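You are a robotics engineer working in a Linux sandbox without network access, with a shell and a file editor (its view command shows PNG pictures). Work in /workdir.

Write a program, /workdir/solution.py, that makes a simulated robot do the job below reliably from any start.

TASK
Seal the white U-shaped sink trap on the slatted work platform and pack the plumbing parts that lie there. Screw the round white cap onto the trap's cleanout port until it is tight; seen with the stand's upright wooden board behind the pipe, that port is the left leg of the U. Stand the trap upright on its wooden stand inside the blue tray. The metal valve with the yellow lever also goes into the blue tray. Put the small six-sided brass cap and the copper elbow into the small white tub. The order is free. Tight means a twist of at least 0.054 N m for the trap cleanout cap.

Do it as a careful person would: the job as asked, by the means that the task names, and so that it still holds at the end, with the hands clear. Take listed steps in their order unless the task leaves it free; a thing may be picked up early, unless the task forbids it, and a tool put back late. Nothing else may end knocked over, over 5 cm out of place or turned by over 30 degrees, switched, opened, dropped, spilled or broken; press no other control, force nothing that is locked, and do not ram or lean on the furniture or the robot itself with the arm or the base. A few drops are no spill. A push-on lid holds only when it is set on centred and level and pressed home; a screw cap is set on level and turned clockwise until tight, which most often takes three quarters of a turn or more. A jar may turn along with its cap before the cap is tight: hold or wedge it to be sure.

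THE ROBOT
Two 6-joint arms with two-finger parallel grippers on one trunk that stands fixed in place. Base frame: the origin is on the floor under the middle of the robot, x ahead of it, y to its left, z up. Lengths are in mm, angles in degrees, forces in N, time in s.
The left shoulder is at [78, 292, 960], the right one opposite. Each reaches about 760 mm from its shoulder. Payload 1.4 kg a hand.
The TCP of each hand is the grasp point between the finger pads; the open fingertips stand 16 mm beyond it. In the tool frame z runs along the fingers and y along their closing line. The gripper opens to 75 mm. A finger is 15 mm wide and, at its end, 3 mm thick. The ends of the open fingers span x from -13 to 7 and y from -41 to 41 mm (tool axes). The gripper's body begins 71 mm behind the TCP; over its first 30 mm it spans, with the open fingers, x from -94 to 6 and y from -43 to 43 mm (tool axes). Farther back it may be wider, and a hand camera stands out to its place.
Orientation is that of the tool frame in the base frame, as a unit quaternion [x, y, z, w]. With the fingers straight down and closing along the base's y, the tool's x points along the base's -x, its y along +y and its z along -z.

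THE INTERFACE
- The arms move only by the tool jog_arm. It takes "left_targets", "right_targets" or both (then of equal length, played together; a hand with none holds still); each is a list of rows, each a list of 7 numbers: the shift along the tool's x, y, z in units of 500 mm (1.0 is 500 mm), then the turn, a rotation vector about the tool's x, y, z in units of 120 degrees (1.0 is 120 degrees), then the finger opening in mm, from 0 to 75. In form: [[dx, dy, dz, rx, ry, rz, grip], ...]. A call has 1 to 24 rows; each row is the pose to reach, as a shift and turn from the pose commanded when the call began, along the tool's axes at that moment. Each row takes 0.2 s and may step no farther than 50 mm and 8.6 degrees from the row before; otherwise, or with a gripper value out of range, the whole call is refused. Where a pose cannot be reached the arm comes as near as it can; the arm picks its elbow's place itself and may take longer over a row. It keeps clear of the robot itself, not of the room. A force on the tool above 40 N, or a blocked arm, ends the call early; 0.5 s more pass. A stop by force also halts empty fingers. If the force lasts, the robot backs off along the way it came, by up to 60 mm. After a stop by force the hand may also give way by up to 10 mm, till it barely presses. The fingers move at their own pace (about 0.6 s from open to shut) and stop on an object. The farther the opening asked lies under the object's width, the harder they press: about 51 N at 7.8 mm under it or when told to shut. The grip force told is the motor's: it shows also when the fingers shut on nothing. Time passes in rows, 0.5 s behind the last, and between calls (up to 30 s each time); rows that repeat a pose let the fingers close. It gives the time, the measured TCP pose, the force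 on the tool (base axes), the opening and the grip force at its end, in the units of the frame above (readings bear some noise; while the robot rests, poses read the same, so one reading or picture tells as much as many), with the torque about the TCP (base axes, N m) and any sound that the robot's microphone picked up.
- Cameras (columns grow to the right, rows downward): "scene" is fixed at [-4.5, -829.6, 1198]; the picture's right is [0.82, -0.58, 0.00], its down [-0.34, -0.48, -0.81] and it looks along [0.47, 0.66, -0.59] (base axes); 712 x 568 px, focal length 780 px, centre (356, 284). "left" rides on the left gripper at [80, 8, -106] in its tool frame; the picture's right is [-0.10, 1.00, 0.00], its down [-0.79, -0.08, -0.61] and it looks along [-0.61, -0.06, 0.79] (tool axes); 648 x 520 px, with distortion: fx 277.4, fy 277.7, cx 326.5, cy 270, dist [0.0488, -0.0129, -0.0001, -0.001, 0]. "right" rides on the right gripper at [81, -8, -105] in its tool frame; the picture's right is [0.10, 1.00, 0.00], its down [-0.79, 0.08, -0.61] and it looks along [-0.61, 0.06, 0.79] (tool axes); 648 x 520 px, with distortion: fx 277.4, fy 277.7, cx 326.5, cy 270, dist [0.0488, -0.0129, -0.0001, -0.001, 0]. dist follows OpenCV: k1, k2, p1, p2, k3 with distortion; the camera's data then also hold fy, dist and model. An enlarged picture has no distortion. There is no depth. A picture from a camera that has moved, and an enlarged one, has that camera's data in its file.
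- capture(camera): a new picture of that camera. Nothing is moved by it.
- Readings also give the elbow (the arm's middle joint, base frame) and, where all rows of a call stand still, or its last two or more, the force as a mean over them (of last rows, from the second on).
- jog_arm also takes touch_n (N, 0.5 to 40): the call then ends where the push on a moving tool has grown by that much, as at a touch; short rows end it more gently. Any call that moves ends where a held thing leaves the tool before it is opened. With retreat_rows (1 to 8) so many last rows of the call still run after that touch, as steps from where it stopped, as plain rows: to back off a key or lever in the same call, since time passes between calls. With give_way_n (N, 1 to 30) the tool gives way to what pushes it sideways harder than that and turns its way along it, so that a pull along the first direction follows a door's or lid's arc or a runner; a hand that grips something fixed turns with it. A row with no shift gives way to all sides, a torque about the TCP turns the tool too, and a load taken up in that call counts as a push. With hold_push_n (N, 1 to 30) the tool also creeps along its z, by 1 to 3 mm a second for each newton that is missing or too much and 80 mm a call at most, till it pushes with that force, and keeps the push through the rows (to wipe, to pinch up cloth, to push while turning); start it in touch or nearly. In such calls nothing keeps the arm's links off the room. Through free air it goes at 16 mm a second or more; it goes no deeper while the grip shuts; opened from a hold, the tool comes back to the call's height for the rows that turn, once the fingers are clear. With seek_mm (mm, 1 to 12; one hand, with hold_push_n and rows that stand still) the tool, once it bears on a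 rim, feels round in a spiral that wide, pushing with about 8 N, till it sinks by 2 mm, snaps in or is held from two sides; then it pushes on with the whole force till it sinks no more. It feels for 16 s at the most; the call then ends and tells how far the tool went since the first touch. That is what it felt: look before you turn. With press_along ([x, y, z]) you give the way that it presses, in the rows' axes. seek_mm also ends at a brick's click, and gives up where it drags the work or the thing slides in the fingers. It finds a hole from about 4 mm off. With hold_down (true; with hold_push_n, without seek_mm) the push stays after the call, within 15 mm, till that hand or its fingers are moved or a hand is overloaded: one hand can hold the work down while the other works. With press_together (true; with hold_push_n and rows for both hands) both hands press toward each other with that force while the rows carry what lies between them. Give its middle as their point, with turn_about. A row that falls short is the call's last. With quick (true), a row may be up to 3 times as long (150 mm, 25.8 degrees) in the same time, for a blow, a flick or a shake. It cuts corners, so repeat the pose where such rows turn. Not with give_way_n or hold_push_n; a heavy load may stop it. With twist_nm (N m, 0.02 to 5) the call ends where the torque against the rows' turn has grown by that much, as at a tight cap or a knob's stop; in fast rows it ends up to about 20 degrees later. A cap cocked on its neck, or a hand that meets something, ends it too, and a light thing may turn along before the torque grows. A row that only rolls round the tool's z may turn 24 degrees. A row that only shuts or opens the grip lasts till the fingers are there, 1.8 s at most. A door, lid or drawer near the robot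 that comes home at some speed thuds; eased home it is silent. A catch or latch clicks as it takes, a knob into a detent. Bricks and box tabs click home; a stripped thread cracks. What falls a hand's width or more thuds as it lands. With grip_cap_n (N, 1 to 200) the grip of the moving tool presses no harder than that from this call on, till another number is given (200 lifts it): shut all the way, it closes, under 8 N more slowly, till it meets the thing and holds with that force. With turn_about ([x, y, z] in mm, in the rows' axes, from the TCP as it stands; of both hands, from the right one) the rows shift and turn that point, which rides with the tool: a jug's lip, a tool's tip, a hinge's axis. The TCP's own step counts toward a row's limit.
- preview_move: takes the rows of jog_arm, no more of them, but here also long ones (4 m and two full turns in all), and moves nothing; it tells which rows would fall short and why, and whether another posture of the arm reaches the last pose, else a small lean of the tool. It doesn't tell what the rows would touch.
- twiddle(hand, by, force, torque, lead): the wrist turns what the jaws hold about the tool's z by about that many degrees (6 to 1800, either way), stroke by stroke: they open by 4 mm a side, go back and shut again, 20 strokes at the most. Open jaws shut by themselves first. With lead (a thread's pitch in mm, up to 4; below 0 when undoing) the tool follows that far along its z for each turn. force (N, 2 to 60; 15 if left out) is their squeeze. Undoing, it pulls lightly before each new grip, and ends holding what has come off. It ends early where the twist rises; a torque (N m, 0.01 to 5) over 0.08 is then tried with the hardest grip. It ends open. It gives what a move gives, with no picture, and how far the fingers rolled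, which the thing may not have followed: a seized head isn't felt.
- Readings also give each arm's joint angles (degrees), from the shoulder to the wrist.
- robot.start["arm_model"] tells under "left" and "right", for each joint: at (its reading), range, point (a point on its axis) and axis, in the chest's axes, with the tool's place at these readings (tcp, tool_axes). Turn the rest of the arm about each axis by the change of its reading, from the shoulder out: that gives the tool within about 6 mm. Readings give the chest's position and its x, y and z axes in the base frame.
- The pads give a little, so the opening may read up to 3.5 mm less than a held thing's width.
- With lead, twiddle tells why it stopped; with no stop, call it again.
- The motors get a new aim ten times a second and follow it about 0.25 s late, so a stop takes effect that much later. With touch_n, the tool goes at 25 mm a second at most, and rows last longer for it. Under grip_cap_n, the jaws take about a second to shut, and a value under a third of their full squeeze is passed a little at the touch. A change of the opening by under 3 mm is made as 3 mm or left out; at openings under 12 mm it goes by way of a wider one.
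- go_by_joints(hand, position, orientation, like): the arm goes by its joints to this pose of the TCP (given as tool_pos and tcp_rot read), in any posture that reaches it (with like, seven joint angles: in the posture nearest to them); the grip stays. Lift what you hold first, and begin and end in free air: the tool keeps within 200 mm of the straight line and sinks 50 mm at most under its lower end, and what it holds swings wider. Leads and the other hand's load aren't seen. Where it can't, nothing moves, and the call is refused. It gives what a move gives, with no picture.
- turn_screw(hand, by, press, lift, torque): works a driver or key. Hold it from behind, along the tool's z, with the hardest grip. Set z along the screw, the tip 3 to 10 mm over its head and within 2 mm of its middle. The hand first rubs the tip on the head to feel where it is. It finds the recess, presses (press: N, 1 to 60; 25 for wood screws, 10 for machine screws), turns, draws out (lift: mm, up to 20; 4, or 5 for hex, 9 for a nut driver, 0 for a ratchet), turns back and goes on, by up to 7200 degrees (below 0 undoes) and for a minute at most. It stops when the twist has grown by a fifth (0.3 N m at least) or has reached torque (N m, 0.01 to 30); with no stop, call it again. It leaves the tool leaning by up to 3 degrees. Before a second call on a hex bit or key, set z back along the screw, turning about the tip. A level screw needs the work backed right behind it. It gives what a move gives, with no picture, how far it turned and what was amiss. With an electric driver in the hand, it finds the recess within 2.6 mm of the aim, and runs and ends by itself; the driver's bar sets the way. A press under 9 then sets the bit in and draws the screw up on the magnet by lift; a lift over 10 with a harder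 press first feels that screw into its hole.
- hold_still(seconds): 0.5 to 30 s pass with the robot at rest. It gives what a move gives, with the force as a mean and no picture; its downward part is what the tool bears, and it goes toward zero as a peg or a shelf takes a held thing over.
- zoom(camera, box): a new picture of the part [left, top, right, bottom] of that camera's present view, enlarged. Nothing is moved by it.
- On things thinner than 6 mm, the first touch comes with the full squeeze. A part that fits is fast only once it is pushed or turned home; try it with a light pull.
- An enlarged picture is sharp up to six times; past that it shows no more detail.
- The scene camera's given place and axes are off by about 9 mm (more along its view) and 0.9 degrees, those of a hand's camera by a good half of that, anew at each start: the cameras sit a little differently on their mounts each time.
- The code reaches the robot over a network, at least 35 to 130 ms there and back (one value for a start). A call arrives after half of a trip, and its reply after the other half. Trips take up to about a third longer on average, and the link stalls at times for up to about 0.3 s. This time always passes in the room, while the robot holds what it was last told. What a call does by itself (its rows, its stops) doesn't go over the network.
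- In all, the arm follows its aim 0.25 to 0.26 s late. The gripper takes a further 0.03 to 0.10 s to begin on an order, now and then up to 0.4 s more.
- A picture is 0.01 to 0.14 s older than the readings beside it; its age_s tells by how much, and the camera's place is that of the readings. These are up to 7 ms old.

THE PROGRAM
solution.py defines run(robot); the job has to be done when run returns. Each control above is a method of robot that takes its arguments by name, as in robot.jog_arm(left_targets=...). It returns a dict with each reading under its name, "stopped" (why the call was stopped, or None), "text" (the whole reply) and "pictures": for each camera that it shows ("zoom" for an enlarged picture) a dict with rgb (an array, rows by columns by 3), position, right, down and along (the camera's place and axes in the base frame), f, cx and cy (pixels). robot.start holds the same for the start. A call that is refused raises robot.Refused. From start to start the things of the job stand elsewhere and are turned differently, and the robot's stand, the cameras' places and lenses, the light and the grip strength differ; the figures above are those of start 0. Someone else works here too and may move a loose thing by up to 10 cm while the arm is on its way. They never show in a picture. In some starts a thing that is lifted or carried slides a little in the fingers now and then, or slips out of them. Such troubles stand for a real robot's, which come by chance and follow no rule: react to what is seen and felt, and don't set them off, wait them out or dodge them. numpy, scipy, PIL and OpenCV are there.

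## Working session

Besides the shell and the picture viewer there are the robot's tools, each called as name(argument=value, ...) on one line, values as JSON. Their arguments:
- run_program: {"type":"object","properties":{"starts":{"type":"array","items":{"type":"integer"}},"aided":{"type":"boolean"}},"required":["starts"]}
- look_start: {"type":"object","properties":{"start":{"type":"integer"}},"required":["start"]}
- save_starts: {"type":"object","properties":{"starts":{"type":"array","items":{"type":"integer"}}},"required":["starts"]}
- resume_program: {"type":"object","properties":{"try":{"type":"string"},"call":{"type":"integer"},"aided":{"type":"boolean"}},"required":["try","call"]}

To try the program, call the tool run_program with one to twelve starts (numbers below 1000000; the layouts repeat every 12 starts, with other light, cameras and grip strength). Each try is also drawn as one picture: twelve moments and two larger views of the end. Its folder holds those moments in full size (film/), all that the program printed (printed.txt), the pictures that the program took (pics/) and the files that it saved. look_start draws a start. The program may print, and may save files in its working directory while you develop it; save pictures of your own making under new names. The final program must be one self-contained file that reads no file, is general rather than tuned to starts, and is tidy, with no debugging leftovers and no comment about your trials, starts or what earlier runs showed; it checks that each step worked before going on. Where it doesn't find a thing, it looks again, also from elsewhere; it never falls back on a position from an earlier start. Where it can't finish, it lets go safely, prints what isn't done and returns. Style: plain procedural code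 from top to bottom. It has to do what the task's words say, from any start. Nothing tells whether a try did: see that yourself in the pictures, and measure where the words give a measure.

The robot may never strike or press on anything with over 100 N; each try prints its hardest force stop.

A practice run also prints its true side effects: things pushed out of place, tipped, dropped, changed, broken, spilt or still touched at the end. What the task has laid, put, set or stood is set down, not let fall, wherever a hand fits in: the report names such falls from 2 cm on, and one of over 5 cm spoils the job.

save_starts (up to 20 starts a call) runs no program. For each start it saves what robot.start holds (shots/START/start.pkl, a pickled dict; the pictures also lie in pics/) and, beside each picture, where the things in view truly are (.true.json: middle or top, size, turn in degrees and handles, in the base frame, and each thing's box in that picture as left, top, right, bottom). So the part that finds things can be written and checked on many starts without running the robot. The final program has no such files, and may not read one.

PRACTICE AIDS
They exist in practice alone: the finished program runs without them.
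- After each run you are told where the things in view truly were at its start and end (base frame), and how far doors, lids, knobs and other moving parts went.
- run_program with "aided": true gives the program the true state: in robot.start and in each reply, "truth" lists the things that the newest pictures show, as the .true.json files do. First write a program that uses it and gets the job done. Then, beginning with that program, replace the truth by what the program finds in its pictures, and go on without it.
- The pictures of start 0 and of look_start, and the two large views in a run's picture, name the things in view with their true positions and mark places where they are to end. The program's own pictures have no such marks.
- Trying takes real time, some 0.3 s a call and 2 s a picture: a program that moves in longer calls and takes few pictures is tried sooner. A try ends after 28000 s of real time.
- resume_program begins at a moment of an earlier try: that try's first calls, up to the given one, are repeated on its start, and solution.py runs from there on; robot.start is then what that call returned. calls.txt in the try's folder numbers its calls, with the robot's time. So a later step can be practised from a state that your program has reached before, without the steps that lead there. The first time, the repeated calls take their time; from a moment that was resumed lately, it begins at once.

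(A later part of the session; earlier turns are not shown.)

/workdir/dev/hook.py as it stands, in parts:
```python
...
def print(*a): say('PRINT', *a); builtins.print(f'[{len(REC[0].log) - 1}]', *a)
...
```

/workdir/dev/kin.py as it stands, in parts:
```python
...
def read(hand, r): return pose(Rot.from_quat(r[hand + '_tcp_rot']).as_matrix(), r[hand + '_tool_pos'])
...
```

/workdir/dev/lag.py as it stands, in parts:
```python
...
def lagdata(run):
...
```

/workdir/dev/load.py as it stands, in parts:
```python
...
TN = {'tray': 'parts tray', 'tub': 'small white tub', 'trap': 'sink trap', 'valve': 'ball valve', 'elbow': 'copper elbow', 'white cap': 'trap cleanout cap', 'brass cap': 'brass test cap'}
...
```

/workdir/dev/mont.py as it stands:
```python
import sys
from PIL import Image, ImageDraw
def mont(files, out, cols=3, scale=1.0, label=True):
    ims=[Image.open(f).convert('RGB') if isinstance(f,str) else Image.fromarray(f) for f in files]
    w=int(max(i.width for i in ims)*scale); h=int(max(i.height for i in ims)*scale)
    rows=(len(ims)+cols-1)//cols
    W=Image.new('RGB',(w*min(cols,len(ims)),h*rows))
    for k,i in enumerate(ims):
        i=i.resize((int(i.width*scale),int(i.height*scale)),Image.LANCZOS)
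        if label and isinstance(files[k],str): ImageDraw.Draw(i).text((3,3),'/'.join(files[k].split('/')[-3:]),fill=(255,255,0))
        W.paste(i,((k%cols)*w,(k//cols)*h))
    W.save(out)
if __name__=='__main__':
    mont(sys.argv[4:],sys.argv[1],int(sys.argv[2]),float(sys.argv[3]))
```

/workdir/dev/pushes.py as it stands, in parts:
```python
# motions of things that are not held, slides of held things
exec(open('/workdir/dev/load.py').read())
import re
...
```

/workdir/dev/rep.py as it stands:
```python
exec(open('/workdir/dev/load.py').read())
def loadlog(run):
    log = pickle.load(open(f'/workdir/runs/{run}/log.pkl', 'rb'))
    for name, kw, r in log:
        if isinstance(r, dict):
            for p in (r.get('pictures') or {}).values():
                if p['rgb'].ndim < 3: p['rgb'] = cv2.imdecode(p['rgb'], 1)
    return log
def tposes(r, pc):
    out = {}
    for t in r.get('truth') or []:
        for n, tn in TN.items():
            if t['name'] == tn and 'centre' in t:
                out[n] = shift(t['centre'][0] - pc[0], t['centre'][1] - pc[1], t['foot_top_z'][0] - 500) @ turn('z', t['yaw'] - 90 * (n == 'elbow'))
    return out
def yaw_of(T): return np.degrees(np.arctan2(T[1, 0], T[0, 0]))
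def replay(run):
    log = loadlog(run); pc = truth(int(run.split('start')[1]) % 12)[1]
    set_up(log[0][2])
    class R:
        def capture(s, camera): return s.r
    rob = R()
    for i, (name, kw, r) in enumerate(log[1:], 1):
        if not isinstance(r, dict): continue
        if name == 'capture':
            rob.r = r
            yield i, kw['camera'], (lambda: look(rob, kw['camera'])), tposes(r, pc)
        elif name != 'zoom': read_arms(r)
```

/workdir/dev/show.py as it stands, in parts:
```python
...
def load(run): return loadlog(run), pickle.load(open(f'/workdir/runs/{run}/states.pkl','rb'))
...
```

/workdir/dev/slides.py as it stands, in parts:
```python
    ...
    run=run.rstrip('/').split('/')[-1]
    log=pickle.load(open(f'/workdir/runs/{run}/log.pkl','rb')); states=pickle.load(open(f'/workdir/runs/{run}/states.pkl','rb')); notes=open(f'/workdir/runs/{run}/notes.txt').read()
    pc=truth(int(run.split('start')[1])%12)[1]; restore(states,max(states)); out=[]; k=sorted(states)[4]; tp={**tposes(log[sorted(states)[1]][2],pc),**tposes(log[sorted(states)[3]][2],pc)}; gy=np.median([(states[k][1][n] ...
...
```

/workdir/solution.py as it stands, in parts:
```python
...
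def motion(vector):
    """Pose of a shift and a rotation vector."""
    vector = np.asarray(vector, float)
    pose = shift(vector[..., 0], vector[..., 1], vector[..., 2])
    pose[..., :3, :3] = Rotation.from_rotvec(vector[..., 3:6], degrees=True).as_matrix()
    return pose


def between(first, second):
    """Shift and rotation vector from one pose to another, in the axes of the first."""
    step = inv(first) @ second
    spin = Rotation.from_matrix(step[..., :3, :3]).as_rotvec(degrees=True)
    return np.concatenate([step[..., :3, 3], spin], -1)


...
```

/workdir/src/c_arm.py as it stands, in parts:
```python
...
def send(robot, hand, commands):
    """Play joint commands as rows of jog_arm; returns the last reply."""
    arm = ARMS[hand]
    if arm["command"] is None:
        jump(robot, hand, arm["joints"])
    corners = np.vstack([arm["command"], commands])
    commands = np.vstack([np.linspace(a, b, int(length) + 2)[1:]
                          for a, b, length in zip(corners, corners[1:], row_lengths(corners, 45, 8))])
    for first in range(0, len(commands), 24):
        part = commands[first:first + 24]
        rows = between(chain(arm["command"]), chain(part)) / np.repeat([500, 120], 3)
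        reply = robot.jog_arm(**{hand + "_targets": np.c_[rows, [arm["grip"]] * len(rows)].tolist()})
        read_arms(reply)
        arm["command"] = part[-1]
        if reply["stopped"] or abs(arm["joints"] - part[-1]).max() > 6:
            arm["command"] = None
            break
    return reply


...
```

```bash
cd /workdir; sed -n 1,90p runs/018_start44/notes.txt | cut -c1-220
```

```text
[6 6s] look r (-54,-320,252;175)   | tray=1.07(55,-365,0;115) trap=0.98(-1,-47,0;-76) tub?=0.56(28,-52,0;104) white?=0.73(69,8,0;-0)
[8 12s] look r (-59,-109,246;-154)   | tray=0.88 trap=1.04 tub?=0.56(46,316,-0;71) white=0.98(-83,97,-0;2) elbow=0.90(-59,230,0;124) brass=1.07(-141,213,0;18)
[15 26s] look l (-65,339,248;-176)   | tub=1.06(52,302,0;71) white=0.97(-83,79,-0;-2) valve?=0.84(80,105,-0;31) elbow=1.00(-59,212,0;121) brass=1.15(-141,194,0;13)
[17 30s] look l (-83,122,249;155)   | trap=0.90 tub=1.01 white=0.89 valve=1.03(79,115,-0;34) elbow=1.02 brass=1.03
[18 37s] TAKE elbow left w 25 tilt 40 cost 186 -> tub
[22 55s] look l (-68,209,77;122)  elbow | trap=0.96 tub?=0.57 white=0.88 valve=0.98 elbow=1.36(-60,223,1;122) brass=1.06
[26 62s] held 23.3 60.1 [-0.3  0.   0.9]
[30 70s] look l (60,317,97;175)  tub | tub=0.84(51,318,0;71) valve=0.93
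[30 70s] place (54,333,11;175) (18,3,11;105)
[33 76s] LET GO elbow (49,332,7;176) 23.3
[38 87s] look l (48,332,198;-120)  elbow | tub=0.99 elbow=1.29(50,333,3;177)
[38 87s] TAKE brass cap left w 26 tilt 10 cost 84 -> tub
[42 96s] look l (-144,205,78;-163)  brass cap | tub=0.85 white=1.03 brass=1.10(-141,206,-0;13)
[45 102s] held 25.4 59.7 [0.9 0.  1.2]
[49 110s] look l (35,289,101;-112)  tub | tub=0.99(52,316,0;69) elbow=1.50
[49 110s] place (40,293,11;69) (-25,3,11;-0)
[51 115s] LET GO brass cap (39,292,8;69) 25.2
[56 124s] look l (38,343,199;-90)  brass cap | tub=0.98(22,318,0;60) elbow=1.06(31,337,0;167) brass=1.04(6,300,0;2)
[56 124s] TAKE valve left w 35 tilt 45 cost 148 -> None
[60 145s] look l (69,117,76;-151)  valve | tub=0.82 valve=1.06(81,116,-1;32)
[60 145s] PRINT Trouble: the valve has to be taken another way
[63 151s] look l (32,166,199;-151)  valve | tub=0.98 valve=1.18(80,118,-0;31) elbow=1.30 brass?=0.32
[66 162s] look r (-43,-368,199;-150)  tray | tray=0.94(57,-364,0;116) trap=0.91
[66 162s] TAKE valve left w 27 tilt 45 cost 157 -> None
[72 188s] look l (46,98,77;-149)  valve | tub=0.89 valve=0.89(81,117,-1;32)
[75 195s] held 25.6 60.3 [1.1 0.  0.3]
[80 207s] look l (-127,-137,44;135)   | trap=0.92
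[80 207s] place (-97,-168,0;-45) (-97,-168,0;-45)
[82 210s] LET GO valve (-97,-170,1;-45) 25.6
[88 221s] look l (-100,-121,199;150)  valve | tray=1.00 trap=1.01 valve=0.89(-97,-167,-0;-46)
[88 221s] TAKE valve right w 35 tilt 40 cost 64 -> tray
[94 248s] look r (-102,-164,76;135)  valve | tray=1.10 trap=0.67 valve=1.28(-96,-172,-1;-46)
[97 254s] held 33.0 59.5 [ 1.4  0.  -0.1]
[102 264s] look r (81,-436,97;-169) NOT-ALIGNED tray | tray?=0.56(59,-374,0;118)
[105 269s] look r (-45,-369,110;-170)  tray | tray=0.93(57,-366,-0;114) trap?=0.55
[108 274s] look r (79,-434,95;-171) NOT-ALIGNED tray | tray?=0.54(52,-371,1;115)
[108 274s] place (86,-433,3;9) (-72,0,3;-105)
[111 280s] LET GO valve (90,-433,4;9) 33.0
[117 291s] look r (39,-433,198;150) NOT-ALIGNED valve | tray=1.03 valve=0.91(88,-435,3;8)
[117 291s] TAKE trap right w 42 tilt 0 cost 10 -> None
[121 301s] look r (-2,-37,179;104)  trap | tray=0.81 trap=1.03(-2,-48,1;-76)
[124 307s] held 41.6 60.4 [-1.5  0.   0.2]
[128 318s] look r (-48,-93,146;-90)   |
[128 318s] place (-49,-84,0;90) (-49,-84,0;90)
[130 322s] LET GO trap (-48,-87,0;90) 41.6
[135 329s] look r (-50,-88,198;-90)  trap | trap=1.09(-49,-84,1;90) white=0.98
[135 329s] TAKE white cap right w 50 tilt 27 cost 10 -> trap
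[139 339s] look r (-89,90,74;-158)  white cap | tub?=0.51 white=1.05(-83,92,0;1)
[143 346s] held 48.9 60.0 [ 1.1 -0.   0.1]
[148 357s] look r (-49,-98,184;-68)  trap | trap=0.99(-49,-86,0;89)
[148 357s] place (-49,-93,142;89) (-8,0,142;-0)
[150 360s] look r (-48,-99,174;-68)   | trap=1.00
[150 360s]    offset [-1.8  0.9 25.8] turned 0 trap (-49,-85,0;89) hold [ 4.1  0.1 18.5]
[152 362s] look r (-48,-98,167;-68)   | trap=0.98
[152 362s]    offset [-0.9  0.8 18.9] turned 0 trap (-49,-85,0;89) hold [ 4.   0.4 18.5]
[154 365s] look r (-50,-98,160;-68)   | trap=1.00
[154 365s]    offset [-1.9  2.9 11.9] turned 0 trap (-49,-84,0;89) hold [ 4.2  0.4 18.5]
[156 367s] look r (-47,-95,156;-68)   | trap=0.97
[156 367s]    offset [0.6 0.2 7.5] turned 0 trap (-49,-84,0;89) hold [ 4.   0.4 18.6]
[158 370s] look r (-45,-96,155;-68)   | trap=0.98
[158 370s]    offset [-0.2 -0.9  6.6] turned 0 trap (-49,-85,0;90) hold [ 4.1  0.6 18.6]
[160 375s] look r (-53,-95,155;-128)   | trap=1.03
[160 375s]    offset [1.4 0.5 6.4] turned 0 trap (-49,-85,0;89) hold [ 3.8  0.6 18.6]
[162 379s] look r (-53,-93,153;172)   | tray=0.90 trap=1.02 valve?=0.49
[162 379s]    offset [ 0.6 -1.4  5.2] turned 60 trap (-49,-86,0;89) hold [ 3.6  0.7 18.6]
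[164 384s] look r (-51,-91,153;111)   | tray=0.86 trap=1.07 valve=0.73
[164 384s]    offset [-1.4 -1.9  5.1] turned 119 trap (-50,-87,0;88) hold [ 3.6  0.7 18.6]
[164 384s] LET GO white cap (-49,-95,135;-91) 48.9
[167 390s] TAKE trap right w 50 tilt 0 cost 0 -> None
[171 402s] look r (-55,-95,200;-69)  trap | trap=1.04(-50,-87,1;89)
[174 408s] held 48.9 59.8 [0.4 0.  1.3]
[176 412s] look r (-49,-94,149;-128)   | trap=1.01
[176 412s]    offset [ 1.4 -1.5  3.8] turned 180 trap (-50,-87,0;89) hold [-1.  -0.  14.7]
[178 417s] look r (-49,-94,148;171)   | tray=0.88 trap=1.07 valve?=0.56
[178 417s]    offset [ 1.  -1.5  3.1] turned 239 trap (-50,-87,0;89) hold [-0.8  0.8 14.7]
[180 422s] look r (-49,-96,147;111)   | trap=1.08
[180 422s]    offset [-1.  -1.4  2.6] turned 300 trap (-50,-88,0;89) hold [-0.8  0.8 14.7]
[182 425s] look r (-50,-95,147;87)   | tray?=0.51 trap=1.05
[182 425s]    offset [ 0.1 -0.4  2.2] turned 361 trap (-50,-87,0;89) hold [ 0.8  0.5 14.9]
[182 425s] LET GO white cap (-50,-95,132;64) 48.9
[185 431s] TAKE trap right w 50 tilt 0 cost 0 -> None
[190 445s] look r (-53,-96,200;-49)  trap | trap=1.03(-50,-84,1;89)
[195 454s] held 48.9 59.5 [ 0.5  0.  -0.3]
[197 458s] look r (-50,-92,146;-108)   | trap=1.09
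[197 458s]    offset [ 2.3 -1.1 -0.3] turned 384 trap (-51,-86,0;89) hold [-1.   0.  16.4]
[199 463s] look r (-50,-93,146;-169)   | tray=0.72 trap=1.06
[199 463s]    offset [ 1.2 -3.  -0.8] turned 444 trap (-51,-86,0;89) hold [-1.5  0.4 16.4]
[201 466s] look r (-50,-94,145;172)   | tray=0.85 trap=1.06 valve?=0.47
[201 466s]    offset [ 1.1 -2.8 -1. ] turned 505 trap (-51,-87,0;89) hold [-1.1  1.  16.4]
[203 469s] look r (-52,-96,145;153)   | tray=0.94 trap=1.02 valve?=0.32
```

```bash
cd /workdir; cat > dev/calls.py <<'E'
# calls.py run a b name...: readings and truth per call
exec(open('/workdir/dev/load.py').read())
run=sys.argv[1]; log=pickle.load(open(f'/workdir/runs/{run}/log.pkl','rb'))
for i in range(int(sys.argv[2]),int(sys.argv[3])+1):
    name,kw,r=log[i]
    if not isinstance(r,dict): print(i,name,r); continue
    s=''
    if name=='jog_arm':
        h=list(kw)[0].split('_')[0]; rows=np.array(kw[h+'_targets'])
        s=f"{h[0]} n={len(rows)} last={np.round(rows[-1,:6]*[500,500,500,120,120,120],1)} g={rows[-1,6]:.0f} pos={r[h+'_tool_pos']} open={r[h+'_opening']} F={r[h+'_ft_force']} {r['stopped'] or ''}"
    print(i,name[:4],s)
    for t in r.get('truth') or []:
        if t['name'] in [TN[n.replace('_',' ')] for n in sys.argv[4:]] and 'centre' in t: print('      ',t['name'][:12],t['centre'],t['yaw'],t.get('tilt',0))
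E
python dev/calls.py 018_start44 49 56 tub brass_cap elbow; python dev/show.py 018_start44 49 56
```

```text
49 capt 
       brass test c [538.0, 278.0, 589.0] -114.0 0
       small white  [555.0, 302.0, 525.0] -110.0 0
       copper elbow [554.0, 321.0, 516.0] -95.0 0
50 jog_ l n=4 last=[-2.4 -3.9 10.5  0.4 -0.5 -1.2] g=0 pos=[543.6, 282.3, 587.7] open=25.2 F=[-0.6, 0.0, 1.5] 
       brass test c [543.0, 280.0, 580.0] -113.0 1
       small white  [555.0, 302.0, 525.0] -110.0 0
       copper elbow [554.0, 321.0, 516.0] -95.0 0
51 jog_ l n=13 last=[12.7 -0.4 59.5 -0.5  0.2  0.5] g=0 pos=[542.2, 280.3, 525.3] open=25.2 F=[2.1, 0.3, 0.0] 
       brass test c [554.0, 281.0, 528.0] -112.0 3
       small white  [555.0, 302.0, 525.0] -110.0 0
       copper elbow [554.0, 321.0, 516.0] -95.0 0
52 jog_ l n=3 last=[ 0.  0.  0. -0. -0. -0.] g=34 pos=[535.7, 280.7, 521.1] open=34.2 F=[-3.2, -0.4, 1.3] 
       brass test c [527.0, 282.0, 514.0] -115.0 0
       small white  [546.0, 301.0, 525.0] -116.0 0
       copper elbow [549.0, 320.0, 516.0] -99.0 0
53 jog_ l n=9 last=[ -8.8   4.1 -73.2  -0.1   0.   -0.1] g=34 pos=[531.7, 280.7, 589.8] open=34.2 F=[-6.0, 0.8, 1.8] 
       brass test c [509.0, 287.0, 514.0] -119.0 0
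       small white  [527.0, 305.0, 525.0] -121.0 0
       copper elbow [534.0, 323.0, 516.0] -103.0 0
54 jog_ l n=7 last=[ -12.    11.1 -104.3   -0.8    0.2    0. ] g=34 pos=[530.3, 280.7, 694.8] open=34.2 F=[5.2, 0.2, -2.8] 
       brass test c [509.0, 287.0, 514.0] -119.0 0
       small white  [527.0, 305.0, 525.0] -121.0 0
       copper elbow [534.0, 323.0, 516.0] -103.0 0
55 jog_ l n=10 last=[-49.6   6.9  13.9   2.   26.4 -21.8] g=34 pos=[544.9, 330.6, 699.1] open=34.2 F=[-4.6, -2.1, 1.6] 
       brass test c [509.0, 287.0, 514.0] -119.0 0
       small white  [527.0, 305.0, 525.0] -121.0 0
       copper elbow [534.0, 323.0, 516.0] -103.0 0
56 capt 
       brass test c [509.0, 287.0, 514.0] -119.0 0
       small white  [527.0, 305.0, 525.0] -121.0 0
       copper elbow [534.0, 323.0, 516.0] -103.0 0
```

View /workdir/m.png

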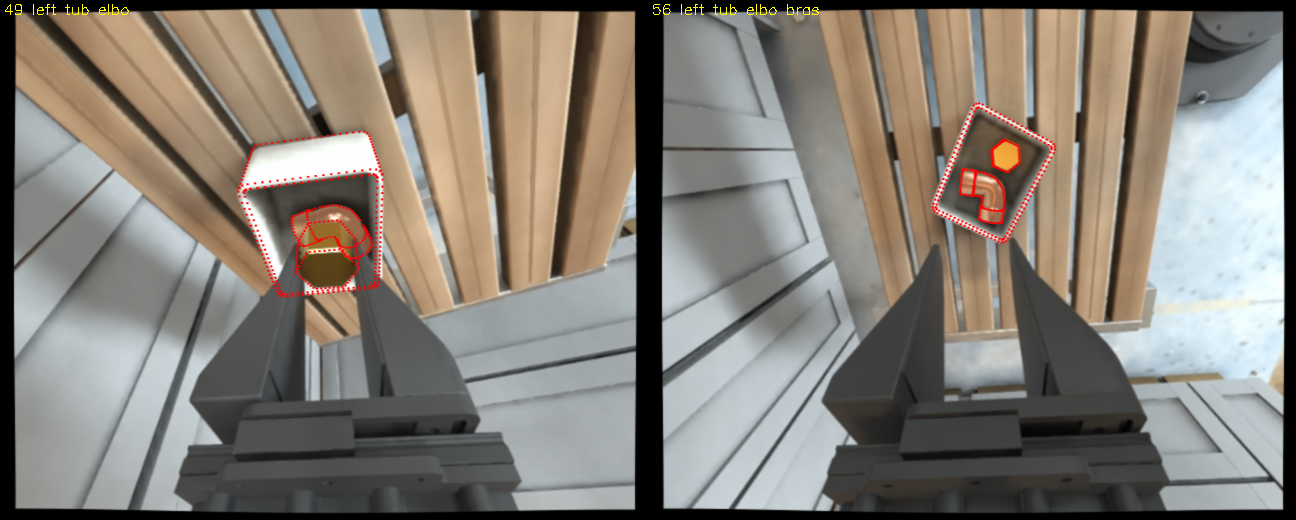

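```bash
cd /workdir; cat dev/lag.py | head -30; python dev/lag.py 018_start44 46 56; python - <<'E'
import pickle
log=pickle.load(open('/workdir/runs/018_start44/log.pkl','rb'))
for i in range(49,56):
    r=log[i][2]
    print(i,r.get('time_s'),r.get('left_joint angles'),r.get('left_tcp_rot'),r.get('left_wrist_torque'))
print(log[52][2]['text'][:900])
E
```

```text
exec(open('/workdir/dev/load.py').read())
def jof(r,hand):
    side=SIDE[hand]; a=r[hand+'_joint angles']
    j=np.array([-side*a[0],a[1],a[3],a[4],side*(a[5]-90),-side*a[6]])
    p=chain(j); p[:3,3]=r[hand+'_tool_pos']-arm_base(hand)[:3,3]; f=unchain(p)
    return f if abs(f-j).max()<0.3 else j
def lagdata(run):
    log=pickle.load(open(f'/workdir/runs/{run}/log.pkl','rb')); cmd={}; out=[]; prev={}
    for i,(n,kw,r) in enumerate(log):
        if not isinstance(r,dict): continue
        if n=='go_by_joints':
            h=kw['hand']; P=shift(*kw['position']); P[:3,:3]=Rotation.from_quat(kw['orientation']).as_matrix(); cmd[h]=inv(arm_base(h))@P; prev[h]=jof(r,h)
        elif n=='jog_arm':
            h='left' if 'left_targets' in kw else 'right'
            if cmd.get(h) is None: continue
            rows=np.array(kw[h+'_targets']); P=cmd[h]@motion(rows[:,:6]*np.repeat([500,120],3))
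            c=np.vstack([unchain(cmd[h]),unchain(P)]); cmd[h]=P[-1]
            j=jof(r,h)
            if r['stopped']: cmd[h]=None; continue
            out.append(dict(run=run,i=i,h=h,c=c,j0=prev[h],j=j,grip=rows[-1,6],op=r[h+'_opening'],t=r['time_s'])); prev[h]=j
    return out
if __name__=='__main__':
    d=lagdata(sys.argv[1])
    for e in d:
        if int(sys.argv[2])<=e['i']<=int(sys.argv[3]): print(e['i'],e['h'][0],len(e['c'])-1,'j',e['j'].round(0),'dc',e['c'][-1]-e['c'][0],'dj',e['j']-e['j0'],'res',e['j']-e['c'][-1])
46 l 6 j [-17.  76. 105.  -5.   3. -29.] dc [-0.15 -5.53  3.41  2.    0.19 -0.12] dj [-0.18 -4.07  3.28  1.09  0.21 -0.18] res [ 0.01  0.97 -0.23 -0.23 -0.14  0.11]
47 l 5 j [-17.  63. 113.  -0.   4. -29.] dc [  0.25 -12.45   7.73   5.02   0.2    0.45] dj [  0.19 -12.47   7.86   4.7    0.19   0.19] res [-0.05  0.95 -0.1  -0.55 -0.15 -0.15]
48 l 16 j [ -0.  86.  50.  44.   8. -68.] dc [ 16.58  24.65 -63.12  43.53   4.13 -39.3 ] dj [ 16.48  23.34 -63.16  44.42   3.9  -38.92] res [-0.16 -0.35 -0.14  0.34 -0.38  0.23]
50 l 4 j [  0.  88.  48.  43.   8. -69.] dc [ 0.18  2.44 -2.78 -0.26  0.32 -0.95] dj [ 0.23  1.82 -1.67 -1.05  0.3  -0.87] res [-0.11 -0.97  0.96 -0.45 -0.4   0.31]
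51 l 13 j [ -0. 106.  25.  49.   8. -69.] dc [ -0.41  16.61 -20.54   4.52   0.    -0.01] dj [ -0.25  17.99 -23.18   5.7    0.1   -0.35] res [ 0.05  0.4  -1.68  0.73 -0.3  -0.04]
52 l 3 j [ -0. 106.  27.  48.   8. -69.] dc [ 0. -0.  0. -0.  0.  0.] dj [ 0.03 -0.43  2.16 -0.84  0.    0.13] res [ 0.08 -0.02  0.48 -0.11 -0.3   0.1 ]
53 l 9 j [ -0.  87.  50.  44.   8. -69.] dc [ -0.11 -19.56  23.62  -3.91   0.05  -0.19] dj [ -0.03 -18.7   23.17  -3.67   0.1   -0.13] res [ 0.16  0.83  0.04  0.13 -0.25  0.16]
54 l 7 j [ -0.  70.  61.  51.   8. -69.] dc [ -0.03 -17.41  10.32   7.87   0.1   -0.13] dj [ -0.04 -17.5   10.58   7.01   0.1    0.06] res [ 0.15  0.73  0.31 -0.73 -0.25  0.35]
55 l 10 j [ 14.  80.  43.  64. -16. -77.] dc [ 14.46  12.35 -17.71  12.09 -24.76  -6.93] dj [ 14.13  10.91 -17.79  12.88 -24.    -7.17] res [-0.18 -0.7   0.23  0.06  0.51  0.1 ]
49 None None None None
50 111.7 [0.0, 88.2, 0.0, 48.1, 43.0, 97.8, 69.1] [-0.566, 0.821, 0.053, 0.044] [-0.04, 0.03, -0.03]
51 115.0 [0.2, 106.2, 0.0, 25.0, 48.6, 97.9, 69.4] [-0.566, 0.821, 0.056, 0.04] [-0.06, 0.06, 0.0]
52 116.4 [0.2, 105.7, 0.0, 27.3, 47.7, 97.9, 69.3] [-0.566, 0.822, 0.06, 0.035] [-0.04, 0.01, -0.01]
53 119.2 [0.2, 87.1, 0.0, 50.3, 44.1, 98.0, 69.4] [-0.565, 0.822, 0.064, 0.029] [-0.01, -0.05, -0.03]
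54 121.8 [0.3, 69.6, 0.0, 60.8, 51.2, 98.1, 69.4] [-0.565, 0.822, 0.066, 0.029] [-0.06, -0.08, 0.0]
55 124.4 [-13.9, 80.4, 0.0, 43.4, 63.8, 74.1, 76.5] [0.708, -0.689, 0.084, 0.128] [0.08, -0.02, -0.01]
time_s: 116.4
left_tool_pos: [535.7, 280.7, 521.1]
left_tcp_rot: [-0.566, 0.822, 0.06, 0.035]
left_ft_force: [-3.2, -0.4, 1.3]
left_mean force: [0.24, 0.29, -0.67]
left_wrist_torque: [-0.04, 0.01, -0.01]
left_opening: 34.2
left_finger_force: 0.2
left_joint angles: [0.2, 105.7, 0.0, 27.3, 47.7, 97.9, 69.3]
left_elbow: [334.1, 298.9, 888.9]
right_tool_pos: [254.7, -412.9, 832.0]
right_tcp_rot: [0.262, 0.965, 0.0, 0.005]
right_ft_force: [0.6, -0.5, -1.2]
right_mean force: [1.18, -0.52, -0.36]
right_wrist_torque: [-0.03, 0.03, -0.03]
right_opening: 75.0
right_finger_force: 0.2
right_joint angles: [-30.3, 9.3, 0.0, 130.4, 39.8, 89.8, 0.1]
right_elbow: [114.1, -332.1, 1220.9]
left joints allow a turn about the tool's z of: [0.0, -40.0]
chest position: [-0.1, 0.1, 960.0]
chest axes: [[1.0, 0.0, 0.0], [0.0, 1.0, 0.0], [0.0, 0.0, 1.0]]
```

```bash
cd /workdir; cat > dev/jerk.py <<'E'
# joint motion during calls that command none; residuals against the command
src=open('/workdir/dev/lag.py').read().split("if __name__")[0]; exec(src)
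import glob
for run in sorted(glob.glob('/workdir/runs/01[678]_*')):
    run=run.split('/')[-1]
    try: d=lagdata(run)
    except Exception as e: continue
    for e in d:
        still=abs(e['c'][-1]-e['c'][0]).max()<0.02
        dj=e['j']-e['j0']; res=e['j']-e['c'][-1]
        if (still and abs(dj).max()>0.7) or abs(res[:3]).max()>1.6: print(run,e['i'],e['h'][0],'still' if still else '','j',e['j'].round(0),'dj',dj.round(1),'res',res.round(1),e['grip'])
E
python dev/jerk.py | head -50
```

```text
016_start13 37 l still j [-10.  94.  53.  18.  24. -55.] dj [-0.  -0.1  0.7 -1.2  0.   0.2] res [ 0.1 -0.1 -0.2 -0.2 -0.2 -0.1] 37.4
016_start13 121 r  j [ 30. 104.  39.   1.  17. -20.] dj [  0.    9.7 -12.4   2.8   0.1  -0.2] res [-0.1 -1.3  1.6 -1.2 -0.5  0.4] 45.0
016_start13 122 r still j [ 30. 105.  36.   3.  17. -20.] dj [-0.   0.9 -2.4  1.7  0.4 -0.4] res [-0.1 -0.4 -0.8  0.5 -0.1  0. ] 0.0
016_start13 123 r  j [ 30.  99.  44.   1.  17. -20.] dj [-0.  -5.6  7.8 -1.6  0.1 -0.1] res [-0.1  2.2 -0.1  2.3 -0.6  0.1] 0.0
016_start13 124 r  j [ 30.  69.  69.   8.  17. -20.] dj [ -0.4 -30.9  24.9   6.6   0.1  -0.1] res [-0.1  2.4 -0.4  1.6 -0.5  0.2] 0.0
016_start13 144 r  j [ 24.  80.  52.  40. -18.  62.] dj [ 0.  -3.2  2.7  1.1  0.  -0.1] res [-0.1  2.2  0.6  0.   0.5  0.2] 0.0
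016_start13 145 r  j [ 24.  70.  56.  46. -18.  62.] dj [  0.  -10.    3.5   6.7  -0.   -0.2] res [-0.1  2.7 -0.  -0.1  0.5  0.1] 0.0
016_start13 146 r  j [ 28.  51.  96.  16.   8. -23.] dj [  3.1 -19.5  40.8 -29.9  26.5 -85. ] res [-0.3  2.2  0.   1.5 -0.4  0.2] 0.0
016_start13 164 r  j [24. 77. 59. 37. -6. 34.] dj [-0.  -2.8  2.   1.6 -0.   0.1] res [ 0.2  2.4  0.2 -0.1 -0.4  0.4] 0.0
016_start13 165 r  j [28. 67. 80. 27. -6. 36.] dj [ 3.4 -9.9 20.6 -9.9 -0.2  2.3] res [-0.2  2.2  0.1  0.8 -0.  -0. ] 0.0
016_start13 193 r  j [ 28.  60.  96.   6.   6. -14.] dj [-0.2  0.7 -1.  -0.3  0.2 -0. ] res [ 0.  -2.1 -0.3  2.  -0.   0.2] 0.0
016_start13 195 r  j [ 30.  62.  91.  14. -15.  46.] dj [  2.7   1.5  -4.2   8.5 -20.6  59.7] res [-0.1 -2.9 -0.8 -1.  -0.6 -0.4] 0.0
016_start13 197 r  j [ 31.  69.  73.  46. -20. 109.] dj [  0.4   7.6 -18.   31.3  -4.8  63.1] res [ 0.  -2.8 -0.8  0.8 -1.2 -0.6] 0.0
016_start14 79 l  j [-21.  84.  77.  -8.   2.  -3.] dj [-0.  -4.   4.   0.2  0.2  0.1] res [ 0.1  1.7  0.3  0.5 -0.1  0.3] 0.0
016_start14 80 l  j [-21.  60.  91.   2.   1.  -3.] dj [  0.2 -24.4  14.2  10.1  -0.1   0.2] res [-0.1  1.8  0.2  0.4  0.1 -0.2] 0.0
016_start14 81 l  j [-43.  59.  93.   3. -11.  22.] dj [-22.4  -0.9   1.3   1.8 -12.5  24.8] res [ 0.2  1.7  0.2  0.9  0.5 -0.3] 0.0
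016_start14 103 r  j [31. 85. 72. 27.  1. 97.] dj [ 0.  -4.   3.8  0.7  0.   0. ] res [ 0.2  1.6 -0.2  0.1 -0.5 -0.1] 0.0
016_start14 104 r  j [31. 71. 82. 31.  1. 97.] dj [ -0.2 -13.9  10.1   4.2   0.   -0.2] res [ 0.1  1.7 -0.1 -0.3 -0.5  0.3] 0.0
016_start14 126 l  j [-32.  79.  63.  -3.   2.  -2.] dj [ 0.  -3.2  2.4  0.7  0.1  0. ] res [ 0.1  2.6  0.2  1.9 -0.1 -0.3] 0.0
016_start14 127 l  j [-32.  75.  65.  -2.   2.  -2.] dj [-0.  -4.6  2.5  1.9  0.  -0. ] res [ 0.1  2.6  0.   2.1 -0.2 -0.3] 0.0
016_start14 128 l  j [-16.  51. 128. -39.  10. -12.] dj [ 16.4 -23.8  63.  -37.3   8.7 -10. ] res [-0.2  1.7 -0.1  3.1 -0.3  0.5] 0.0
016_start14 171 l  j [ -7.  62.  90.  28.   0. -74.] dj [-0.3  1.1 -1.3  0.4  0.1  0.1] res [ 0.1 -2.1  0.1  2.2 -0.1 -0.2] 0.0
016_start14 173 l  j [-11.  67.  79.  33.   0. -18.] dj [ -4.1   4.8 -10.9   5.5  -0.1  55.5] res [-0.  -2.6 -0.4  1.1 -0.2 -0.8] 0.0
016_start14 192 l  j [ -9.  66.  82.  31.   0. -42.] dj [ -2.1   6.2 -14.6   8.1   0.1  57.1] res [ 0.1 -2.6 -0.3  0.6 -0.7 -1.1] 0.0
016_start14 211 l  j [ -9.  67.  82.  31.  -0. -41.] dj [ -2.2   6.2 -14.8   8.4  -0.1  57.6] res [ 0.  -2.4 -0.4  0.6 -1.  -0.6] 0.0
016_start14 213 l  j [-11.  68.  79.  32.  -0. -22.] dj [-1.7  1.3 -3.   1.5 -0.  18.5] res [ 0.2 -2.7  0.   0.7 -1.1 -0.5] 0.0
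016_start14 215 l  j [-13.  69.  78.  33.  -0.  -5.] dj [-1.9  0.4 -0.9  0.3 -0.1 17.6] res [ 0.3 -2.8  0.1  0.7 -0.6 -1. ] 0.0
016_start14 230 l  j [-17.  64.  82.  33.   0.  32.] dj [-0.  -2.7  0.6  2.2  0.1  0.2] res [ 0.1  2.2 -0.5 -0.8 -0.2 -0.1] 0.0
016_start14 248 r  j [39. 69. 69. 41. -8. 62.] dj [-0.2 -2.5  0.8  2.7 -0.1 -0.1] res [-0.   2.4 -0.3  0.3 -0.2  0.2] 0.0
016_start14 249 r  j [39. 59. 71. 49. -8. 61.] dj [-0.2 -9.8  1.6  8.9 -0.3 -0.2] res [ 0.1  2.   1.3 -0.5 -0.4  0.2] 0.0
016_start14 250 r  j [ 11.  58.  74.  47.   9. -65.] dj [ -28.    -1.2    2.8   -2.7   17.6 -126.1] res [ 0.2  1.8  0.4 -0.5 -0.1  0.3] 0.0
016_start14 251 r  j [ 11.  58.  74.  47.  10. -66.] dj [-0.1 -0.1  0.3 -0.   0.3 -1.3] res [ 0.4  1.7  0.6 -0.5  0.1  0.4] 0.0
016_start19 29 l still j [-12.  97.  47.  47. -27. 113.] dj [ 0.1  0.4 -0.7  0.5  0.   0.1] res [ 0.1 -0.4 -0.3  0.3 -0.2  0.1] 0.0
016_start19 40 l  j [  0. 108.  20.  27.  12. -31.] dj [ -0.1  18.  -22.8   5.4  -0.1   0.2] res [ 0.1 -1.1  1.8 -0.9  0.2 -0.2] 0.0
016_start19 41 l  j [  0. 108.  24.  25.  12. -31.] dj [-0.1 -0.7  3.6 -2.2  0.  -0. ] res [ 0.  -1.4  4.  -2.5  0.2 -0.3] 0.0
016_start19 42 l still j [  0. 108.  22.  26.  12. -30.] dj [ 0.   0.6 -1.8  1.2 -0.   0.1] res [ 0.1 -0.8  2.2 -1.3  0.2 -0.1] 32.3
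016_start19 82 l  j [-21. 100.  46. -22. -10.   3.] dj [ 0.  -5.5  7.8 -2.2 -0.3  0. ] res [-0.1  2.1  0.5  2.3  0.1 -0.2] 0.0
016_start19 83 l  j [-21.  93.  55. -23. -11.   3.] dj [ 0.1 -7.1  8.8 -1.4 -0.2  0.2] res [-0.1  2.   0.7  2.4  0.2 -0. ] 0.0
016_start19 84 l  j [-23.  75. 120. -69. -20.  10.] dj [ -2.2 -17.5  65.4 -45.9  -9.3   6.5] res [ 0.1  1.9  0.1  2.4  0.6 -0.7] 0.0
016_start19 133 r  j [44. 93. 54. -0.  1. -0.] dj [-0.1 -4.2  4.9 -0.6  0.1  0. ] res [ 0.1  2.3 -0.5  1.6  0.2 -0.2] 0.0
016_start19 134 r  j [44. 79. 68.  1.  1. -0.] dj [ -0.1 -14.8  13.5   1.4   0.1  -0.1] res [ 0.2  2.   0.2  0.7 -0.2  0.3] 0.0
016_start19 168 r  j [ 22.  60.  95.  12. -11.  34.] dj [ 0.2  0.2  0.  -0.4 -0.4  0.4] res [ 0.  -2.2  0.5  1.9  0.1 -0.4] 0.0
016_start19 170 r  j [ 22.  66.  80.  40. -18.  97.] dj [  0.8   6.2 -15.1  28.7  -7.2  63.2] res [-0.2 -2.5 -0.9  1.1 -0.4 -0.2] 0.0
016_start19 182 r  j [ 22.  74.  64.  44.   2. -23.] dj [ -3.9   7.  -15.4   8.3   0.1  55.9] res [-0.1 -2.4 -1.1  2.  -0.2 -0.6] 0.0
016_start19 204 r  j [ 24.  73.  67.  41.   2. -42.] dj [ -2.2   8.  -17.9   9.6  -0.1  57.5] res [ 0.1 -2.4 -1.   1.3 -0.8 -0.5] 0.0
016_start19 223 r  j [ 26.  68.  80.  34.   2. -80.] dj [-0.1  2.6 -5.9  3.2  0.2 19.8] res [ 0.2 -2.8 -0.4  0.2 -1.6 -0.2] 0.0
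016_start19 225 r  j [ 26.  71.  73.  38.   2. -60.] dj [-0.8  2.9 -6.6  3.6 -0.1 19.6] res [ 0.1 -2.8 -0.4  0.9 -1.7 -0.3] 0.0
016_start19 227 r  j [ 24.  74.  67.  42.   2. -42.] dj [-1.2  2.8 -6.2  3.5  0.  18.5] res [ 0.2 -2.5 -1.   1.7 -1.2 -0.4] 0.0
016_start19 229 r  j [ 23.  75.  63.  44.   2. -24.] dj [-1.3  1.8 -3.9  2.1 -0.2 17.3] res [ 0.5 -2.5 -0.9  2.1 -0.8 -1.7] 0.0
016_start19 231 r  j [21. 76. 61. 44.  2. -6.] dj [-1.9  0.6 -1.5  0.7 -0.1 17.9] res [ 0.4 -2.7 -0.7  2.   0.1 -1.9] 0.0Traceback (most recent call last):
  File "/workdir/dev/jerk.py", line 11, in <module>
    if (still and abs(dj).max()>0.7) or abs(res[:3]).max()>1.6: print(run,e['i'],e['h'][0],'still' if still else '','j',e['j'].round(0),'dj',dj.round(1),'res',res.round(1),e['grip'])
                                                                ~~~~~^^^^^^^^^^^^^^^^^^^^^^^^^^^^^^^^^^^^^^^^^^^^^^^^^^^^^^^^^^^^^^^^^^^^^^^^^^^^^^^^^^^^^^^^^^^^^^^^^^^^^^^^^^^^^^^^^
BrokenPipeError: [Errno 32] Broken pipe
```

```bash
cd /workdir; cat > dev/jerk.py <<'E'
# change of (true held thing - read tool) between consecutive small moves; joint motion during still calls
src=open('/workdir/dev/lag.py').read().split("if __name__")[0]; exec(src)
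import glob
NT={v:k for k,v in TN.items()}
stats=[]
for run in sorted(glob.glob('/workdir/runs/'+sys.argv[1]+'_*')):
    run=run.split('/')[-1]
    try: d=lagdata(run)
    except Exception as e: continue
    log=pickle.load(open(f'/workdir/runs/{run}/log.pkl','rb')); prev=None
    for e in d:
        r=log[e['i']][2]; h=e['h']; pos=np.array(r[h+'_tool_pos'])
        still=abs(e['c'][-1]-e['c'][0]).max()<0.02; dj=e['j']-e['j0']
        if still and abs(dj).max()>0.9: print(run,e['i'],'still j',e['j'].round(0),'dj',dj.round(1),e['grip'])
        cur=None
        if e['grip']==0 and e['op']>15:
            ts=[(norm(np.array(t['centre'])-pos),t) for t in r.get('truth') or [] if t['name'] in NT and 'centre' in t and NT[t['name']] in('elbow','brass cap','valve')]
            ts=[t for t in ts if t[0]<45]
            if ts: t=min(ts,key=lambda t:t[0])[1]; cur=(t['name'],np.array(t['centre'])-pos,e['j'])
        if cur and prev and cur[0]==prev[0] and abs(cur[2]-prev[2])[[0,4,5]].max()<4:
            dd=cur[1]-prev[1]; stats.append((e['j'][2],norm(dd)))
            if norm(dd)>6.5: print(run,e['i'],cur[0][:6],'j',e['j'].round(0),'jump',dd.round(0),'n',len(e['c'])-1)
        prev=cur
s=np.array(stats)
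for lo,hi in((0,25),(25,30),(30,40),(40,60),(60,200)):
    m=(s[:,0]>=lo)&(s[:,0]<hi)
    if m.any(): print(lo,hi,m.sum(),np.percentile(s[m,1],[50,90,100]).round(1))
E
python dev/jerk.py '01[78]' | head -60
```

```text
017_start25 77 still j [  -7.  103.   38.   49.   40. -100.] dj [-0.   0.7 -1.3  0.7  0.   0.1] 34.7
017_start26 139 still j [-38.  89.  70.  21.  -1.  75.] dj [ 0.   0.3 -1.   0.7 -0.   0. ] 0.0
017_start26 206 still j [ -7.  64.  89.  27.  -0. -69.] dj [ 0.   0.5 -0.9  0.6  0.   0. ] 0.0
017_start27 26 brass  j [-12.  85.  75.  21.  -0.  13.] jump [-1. -0. -8.] n 6
017_start29 78 still j [ -9. 105.  30.  20.  35. -57.] dj [-0.1  1.8 -1.7  1.  -0.2 -0.2] 33.6
017_start31 39 still j [  0. 108.  22.  25.  12. -30.] dj [ 0.   0.9 -1.   0.8 -0.  -0.3] 32.5
017_start32 58 still j [ -1. 102.  32.  46.   9. -71.] dj [-0.   1.5 -3.2  1.6 -0.  -0. ] 37.4
017_start34 90 still j [ 41. 115.  17.   6. -10.  12.] dj [ 0.  -0.7  1.5 -0.4 -0.1 -0.2] 0.0
017_start34 229 still j [ 27.  70.  77.  36.   3. -52.] dj [-0.   0.5 -0.9  0.8 -0.  -0.1] 0.0
017_start35 64 still j [-16.  97.  46.  24. -19.  63.] dj [-0.   0.5 -1.   0.6  0.  -0.2] 0.0
018_start36 196 still j [ 31.  62.  93.  13. -18.  62.] dj [ 0.  -0.1  0.4 -1.   0.  -0.1] 0.0
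018_start37 118 still j [  -3.  102.   35.   55.   26. -111.] dj [-0.  -0.2  1.3 -0.8 -0.   0.1] 34.7
018_start39 51 still j [   9.  104.   29.   48.    0. -112.] dj [ 0.1 -0.1  1.2 -0.8 -0.  -0. ] 33.9
018_start39 63 still j [-17.  96.  56.  -2.  16. -25.] dj [-0.   0.3 -1.1  1.4  0.1 -0.2] 0.0
018_start40 37 still j [  9. 102.  36.  38. -10.  65.] dj [ 0.   0.8 -1.3  0.5 -0.  -0.2] 32.6
018_start41 86 still j [  4. 105.  28.  29. -44.  62.] dj [ 0.1  1.2 -1.1  0.1 -0.3 -0. ] 34.2
018_start41 144 still j [ 41. 101.  37.  45.  -8. 110.] dj [-0.1  0.9 -2.2  1.4 -0.  -0.1] 0.0
018_start42 67 still j [-31. 110.  29.  -1.  20. -19.] dj [ 0.   0.6 -1.1  0.5  0.1  0. ] 0.0
018_start42 172 still j [ 22.  77.  59.  45.   0. -72.] dj [ 0.   0.6 -1.2  0.9  0.1  0. ] 0.0
018_start43 60 still j [  11.   82.   36.   62.   -2. -112.] dj [ 0.   0.   1.1 -0.6  0.  -0.1] 68.0
018_start44 51 brass  j [ -0. 106.  25.  49.   8. -69.] jump [12.  3. 10.] n 13
018_start44 52 still j [ -0. 106.  27.  48.   8. -69.] dj [ 0.  -0.4  2.2 -0.8  0.   0.1] 34.2
0 25 1 [2.6 2.6 2.6]
25 30 4 [ 2.5 12.3 16.5]
30 40 18 [1.9 4.3 6. ]
40 60 111 [1.7 3.1 4.4]
60 200 444 [1.4 2.7 7.7]
```

```bash
cd /workdir; python - <<'E'
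import pickle
log=pickle.load(open('/workdir/runs/018_start44/log.pkl','rb'))
kw=log[51][1]
open('/workdir/solution.py','w').write(f'''
import numpy as np
def show(tag,r):
    T={{t['name']:t for t in r.get('truth') or []}}
    print(tag,r.get('time_s'),r.get('left_tool_pos'),r.get('left_joint angles'),r.get('left_ft_force'),[(T[n]['centre'],T[n]['yaw']) for n in ('brass test cap','small white tub') if n in T])
def run(robot):
    show('start',robot.start)
    r=robot.jog_arm(**{kw!r}); show('down',r)
    for i in range(8):
        show('still',robot.hold_still(seconds=0.5))
''')
E
sed -n 48,55p runs/018_start44/calls.txt | cut -c1-150
```

```text
48 109.5 s jog_arm
49 109.6 s capture
50 111.7 s jog_arm
51 115.0 s jog_arm
52 116.4 s jog_arm
53 119.2 s jog_arm
54 121.8 s jog_arm
55 124.4 s jog_arm
```

resume_program(try="018_start44", call=50, aided=true)

```text
start 44: the program ran to its end; ended at 124 s after 9 calls; force stops 0; side effects: test cap is still touched; picture: runs/019_start44/film.png
truly, at the start (base frame, mm): sink trap middle [501.0, -59.0, 565.0], turned -76.0 degrees; parts tray top [556.0, -377.0, 503.0], turned 115.0 degrees; brass test cap middle [362.0, 195.0, 510.0], turned -170.0 degrees; small white tub middle [555.0, 302.0, 525.0], turned -110.0 degrees; copper elbow middle [444.0, 212.0, 512.0], turned -148.0 degrees; ball valve middle [583.0, 105.0, 522.0], turned 32.0 degrees; parts tray middle [556.0, -377.0, 530.0], turned 115.0 degrees; trap cleanout cap middle [420.0, 80.0, 509.0], turned 0.0 degrees; ball valve lever middle [596.0, 113.0, 548.0], turned to 0.0 degrees (shut 90.0, open 0.0); work platform middle [503.0, -1.0, 460.0], turned 90.0 degrees
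truly, at the end (base frame, mm): sink trap middle [501.0, -59.0, 565.0], turned -76.0 degrees; parts tray top [556.0, -377.0, 503.0], turned 115.0 degrees; brass test cap middle [529.0, 281.0, 516.0], turned -112.0 degrees; small white tub middle [550.0, 301.0, 525.0], turned -113.0 degrees; copper elbow middle [551.0, 320.0, 516.0], turned -98.0 degrees; ball valve middle [583.0, 105.0, 522.0], turned 32.0 degrees; parts tray middle [556.0, -377.0, 530.0], turned 115.0 degrees; ball valve lever middle [596.0, 113.0, 548.0], turned to 0.0 degrees (shut 90.0, open 0.0); trap cleanout cap middle [420.0, 80.0, 509.0], turned 0.0 degrees; work platform middle [503.0, -1.0, 460.0], turned 90.0 degrees; work platform far legs middle [505.0, 600.0, 240.0], turned to -0.0 degrees (shut 0.0, open 104.0)
truly, parts that move: ball valve lever turns from 90 (shut) to 0 (open) degrees: 0 at the start, 0 to 0 on the way, 0 at the end; work platform far legs turns from 0 (shut) to 104 (open) degrees: -0 at the start, -0 to -0 on the way, -0 at the end
start 111.7 [543.7, 282.2, 587.7] [0.0, 88.2, 0.0, 48.1, 43.0, 97.8, 69.1] [-1.5, -0.5, 1.6] [([543.0, 280.0, 580.0], -113.0), ([555.0, 302.0, 525.0], -110.0)]
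down 115.0 [542.4, 280.3, 525.5] [0.2, 106.2, 0.0, 25.0, 48.6, 97.9, 69.4] [2.7, -0.1, -0.4] [([554.0, 281.0, 528.0], -112.0), ([555.0, 302.0, 525.0], -110.0)]
still 116.1 [535.6, 280.6, 521.0] [0.2, 105.8, 0.0, 27.2, 47.7, 97.9, 69.3] [-0.9, 0.4, 1.2] [([529.0, 281.0, 515.0], -112.0), ([550.0, 301.0, 525.0], -113.0)]
still 117.3 [535.7, 280.6, 521.0] [0.2, 105.8, 0.0, 27.2, 47.7, 97.9, 69.3] [-2.5, -0.5, -0.3] [([529.0, 281.0, 516.0], -112.0), ([550.0, 301.0, 525.0], -113.0)]
still 118.4 [535.7, 280.6, 521.1] [0.2, 105.8, 0.0, 27.2, 47.7, 97.9, 69.3] [-0.9, 0.8, 0.6] [([529.0, 281.0, 516.0], -112.0), ([550.0, 301.0, 525.0], -113.0)]
still 119.5 [535.7, 280.6, 521.1] [0.2, 105.8, 0.0, 27.2, 47.7, 97.9, 69.3] [-3.0, 0.1, -0.2] [([529.0, 281.0, 516.0], -112.0), ([550.0, 301.0, 525.0], -113.0)]
still 120.7 [535.8, 280.6, 521.1] [0.2, 105.8, 0.0, 27.2, 47.7, 97.9, 69.3] [-2.1, -0.6, 0.1] [([529.0, 281.0, 516.0], -112.0), ([550.0, 301.0, 525.0], -113.0)]
still 121.8 [535.8, 280.6, 521.1] [0.2, 105.8, 0.0, 27.2, 47.7, 97.9, 69.3] [-2.2, -0.1, 0.9] [([529.0, 281.0, 516.0], -112.0), ([550.0, 301.0, 525.0], -113.0)]
still 123.0 [535.9, 280.6, 521.1] [0.2, 105.8, 0.0, 27.2, 47.7, 97.9, 69.3] [-1.9, -0.2, 0.5] [([529.0, 281.0, 516.0], -112.0), ([550.0, 301.0, 525.0], -113.0)]
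still 124.1 [535.9, 280.6, 521.2] [0.2, 105.8, 0.0, 27.2, 47.7, 97.9, 69.3] [-2.4, 0.0, 0.1] [([529.0, 281.0, 516.0], -112.0), ([550.0, 301.0, 525.0], -113.0)]
```

```bash
cd /workdir; python - <<'E'
exec(open('/workdir/dev/load.py').read())
log=pickle.load(open('/workdir/runs/018_start44/log.pkl','rb'))
rows=np.array(log[51][1]['left_targets']); S=np.repeat([500,120],3)
P=np.vstack([np.eye(4)[None],motion(rows[:,:6]*S)])
print((rows[:,:6]*S).round(1))
cuts=[0,5,7,9,11,13]
calls=[np.c_[between(P[a],P[a+1:b+1])/S,np.zeros(b-a)].tolist() for a,b in zip(cuts,cuts[1:])]
open('/workdir/solution.py','w').write(f'''
import numpy as np
def show(tag,r):
    T={{t['name']:t for t in r.get('truth') or []}}
    print(tag,r.get('time_s'),r.get('left_tool_pos'),r.get('left_joint angles'),r.get('left_ft_force'),[(T[n]['centre'],T[n]['yaw'],T[n].get('tilt')) for n in ('brass test cap','small white tub') if n in T])
def run(robot):
    for rows in {calls!r}:
        show('down',robot.jog_arm(left_targets=rows))
    for i in range(2):
        show('still',robot.hold_still(seconds=0.5))
''')
E
```

```text
[[-0.   0.1  3.6  0.2 -0.  -0.1]
 [ 1.5  2.3  7.9 -0.3  0.2 -0. ]
 [ 2.4  2.1 13.5 -0.4  0.2 -0. ]
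 [ 3.3  1.9 19.7 -0.4  0.2  0. ]
 [ 7.5  0.6 25.8 -0.4  0.2  0.4]
 [ 8.5  0.4 32.4 -0.4  0.2  0.4]
 [ 9.5  0.2 38.7 -0.4  0.2  0.4]
 [10.3 -0.1 44.6 -0.4  0.2  0.5]
 [11.2 -0.1 49.7 -0.5  0.2  0.5]
 [11.7 -0.4 53.8 -0.5  0.2  0.5]
 [12.2 -0.5 56.9 -0.5  0.2  0.5]
 [12.6 -0.5 58.8 -0.5  0.2  0.5]
 [12.7 -0.4 59.5 -0.5  0.2  0.5]]
```

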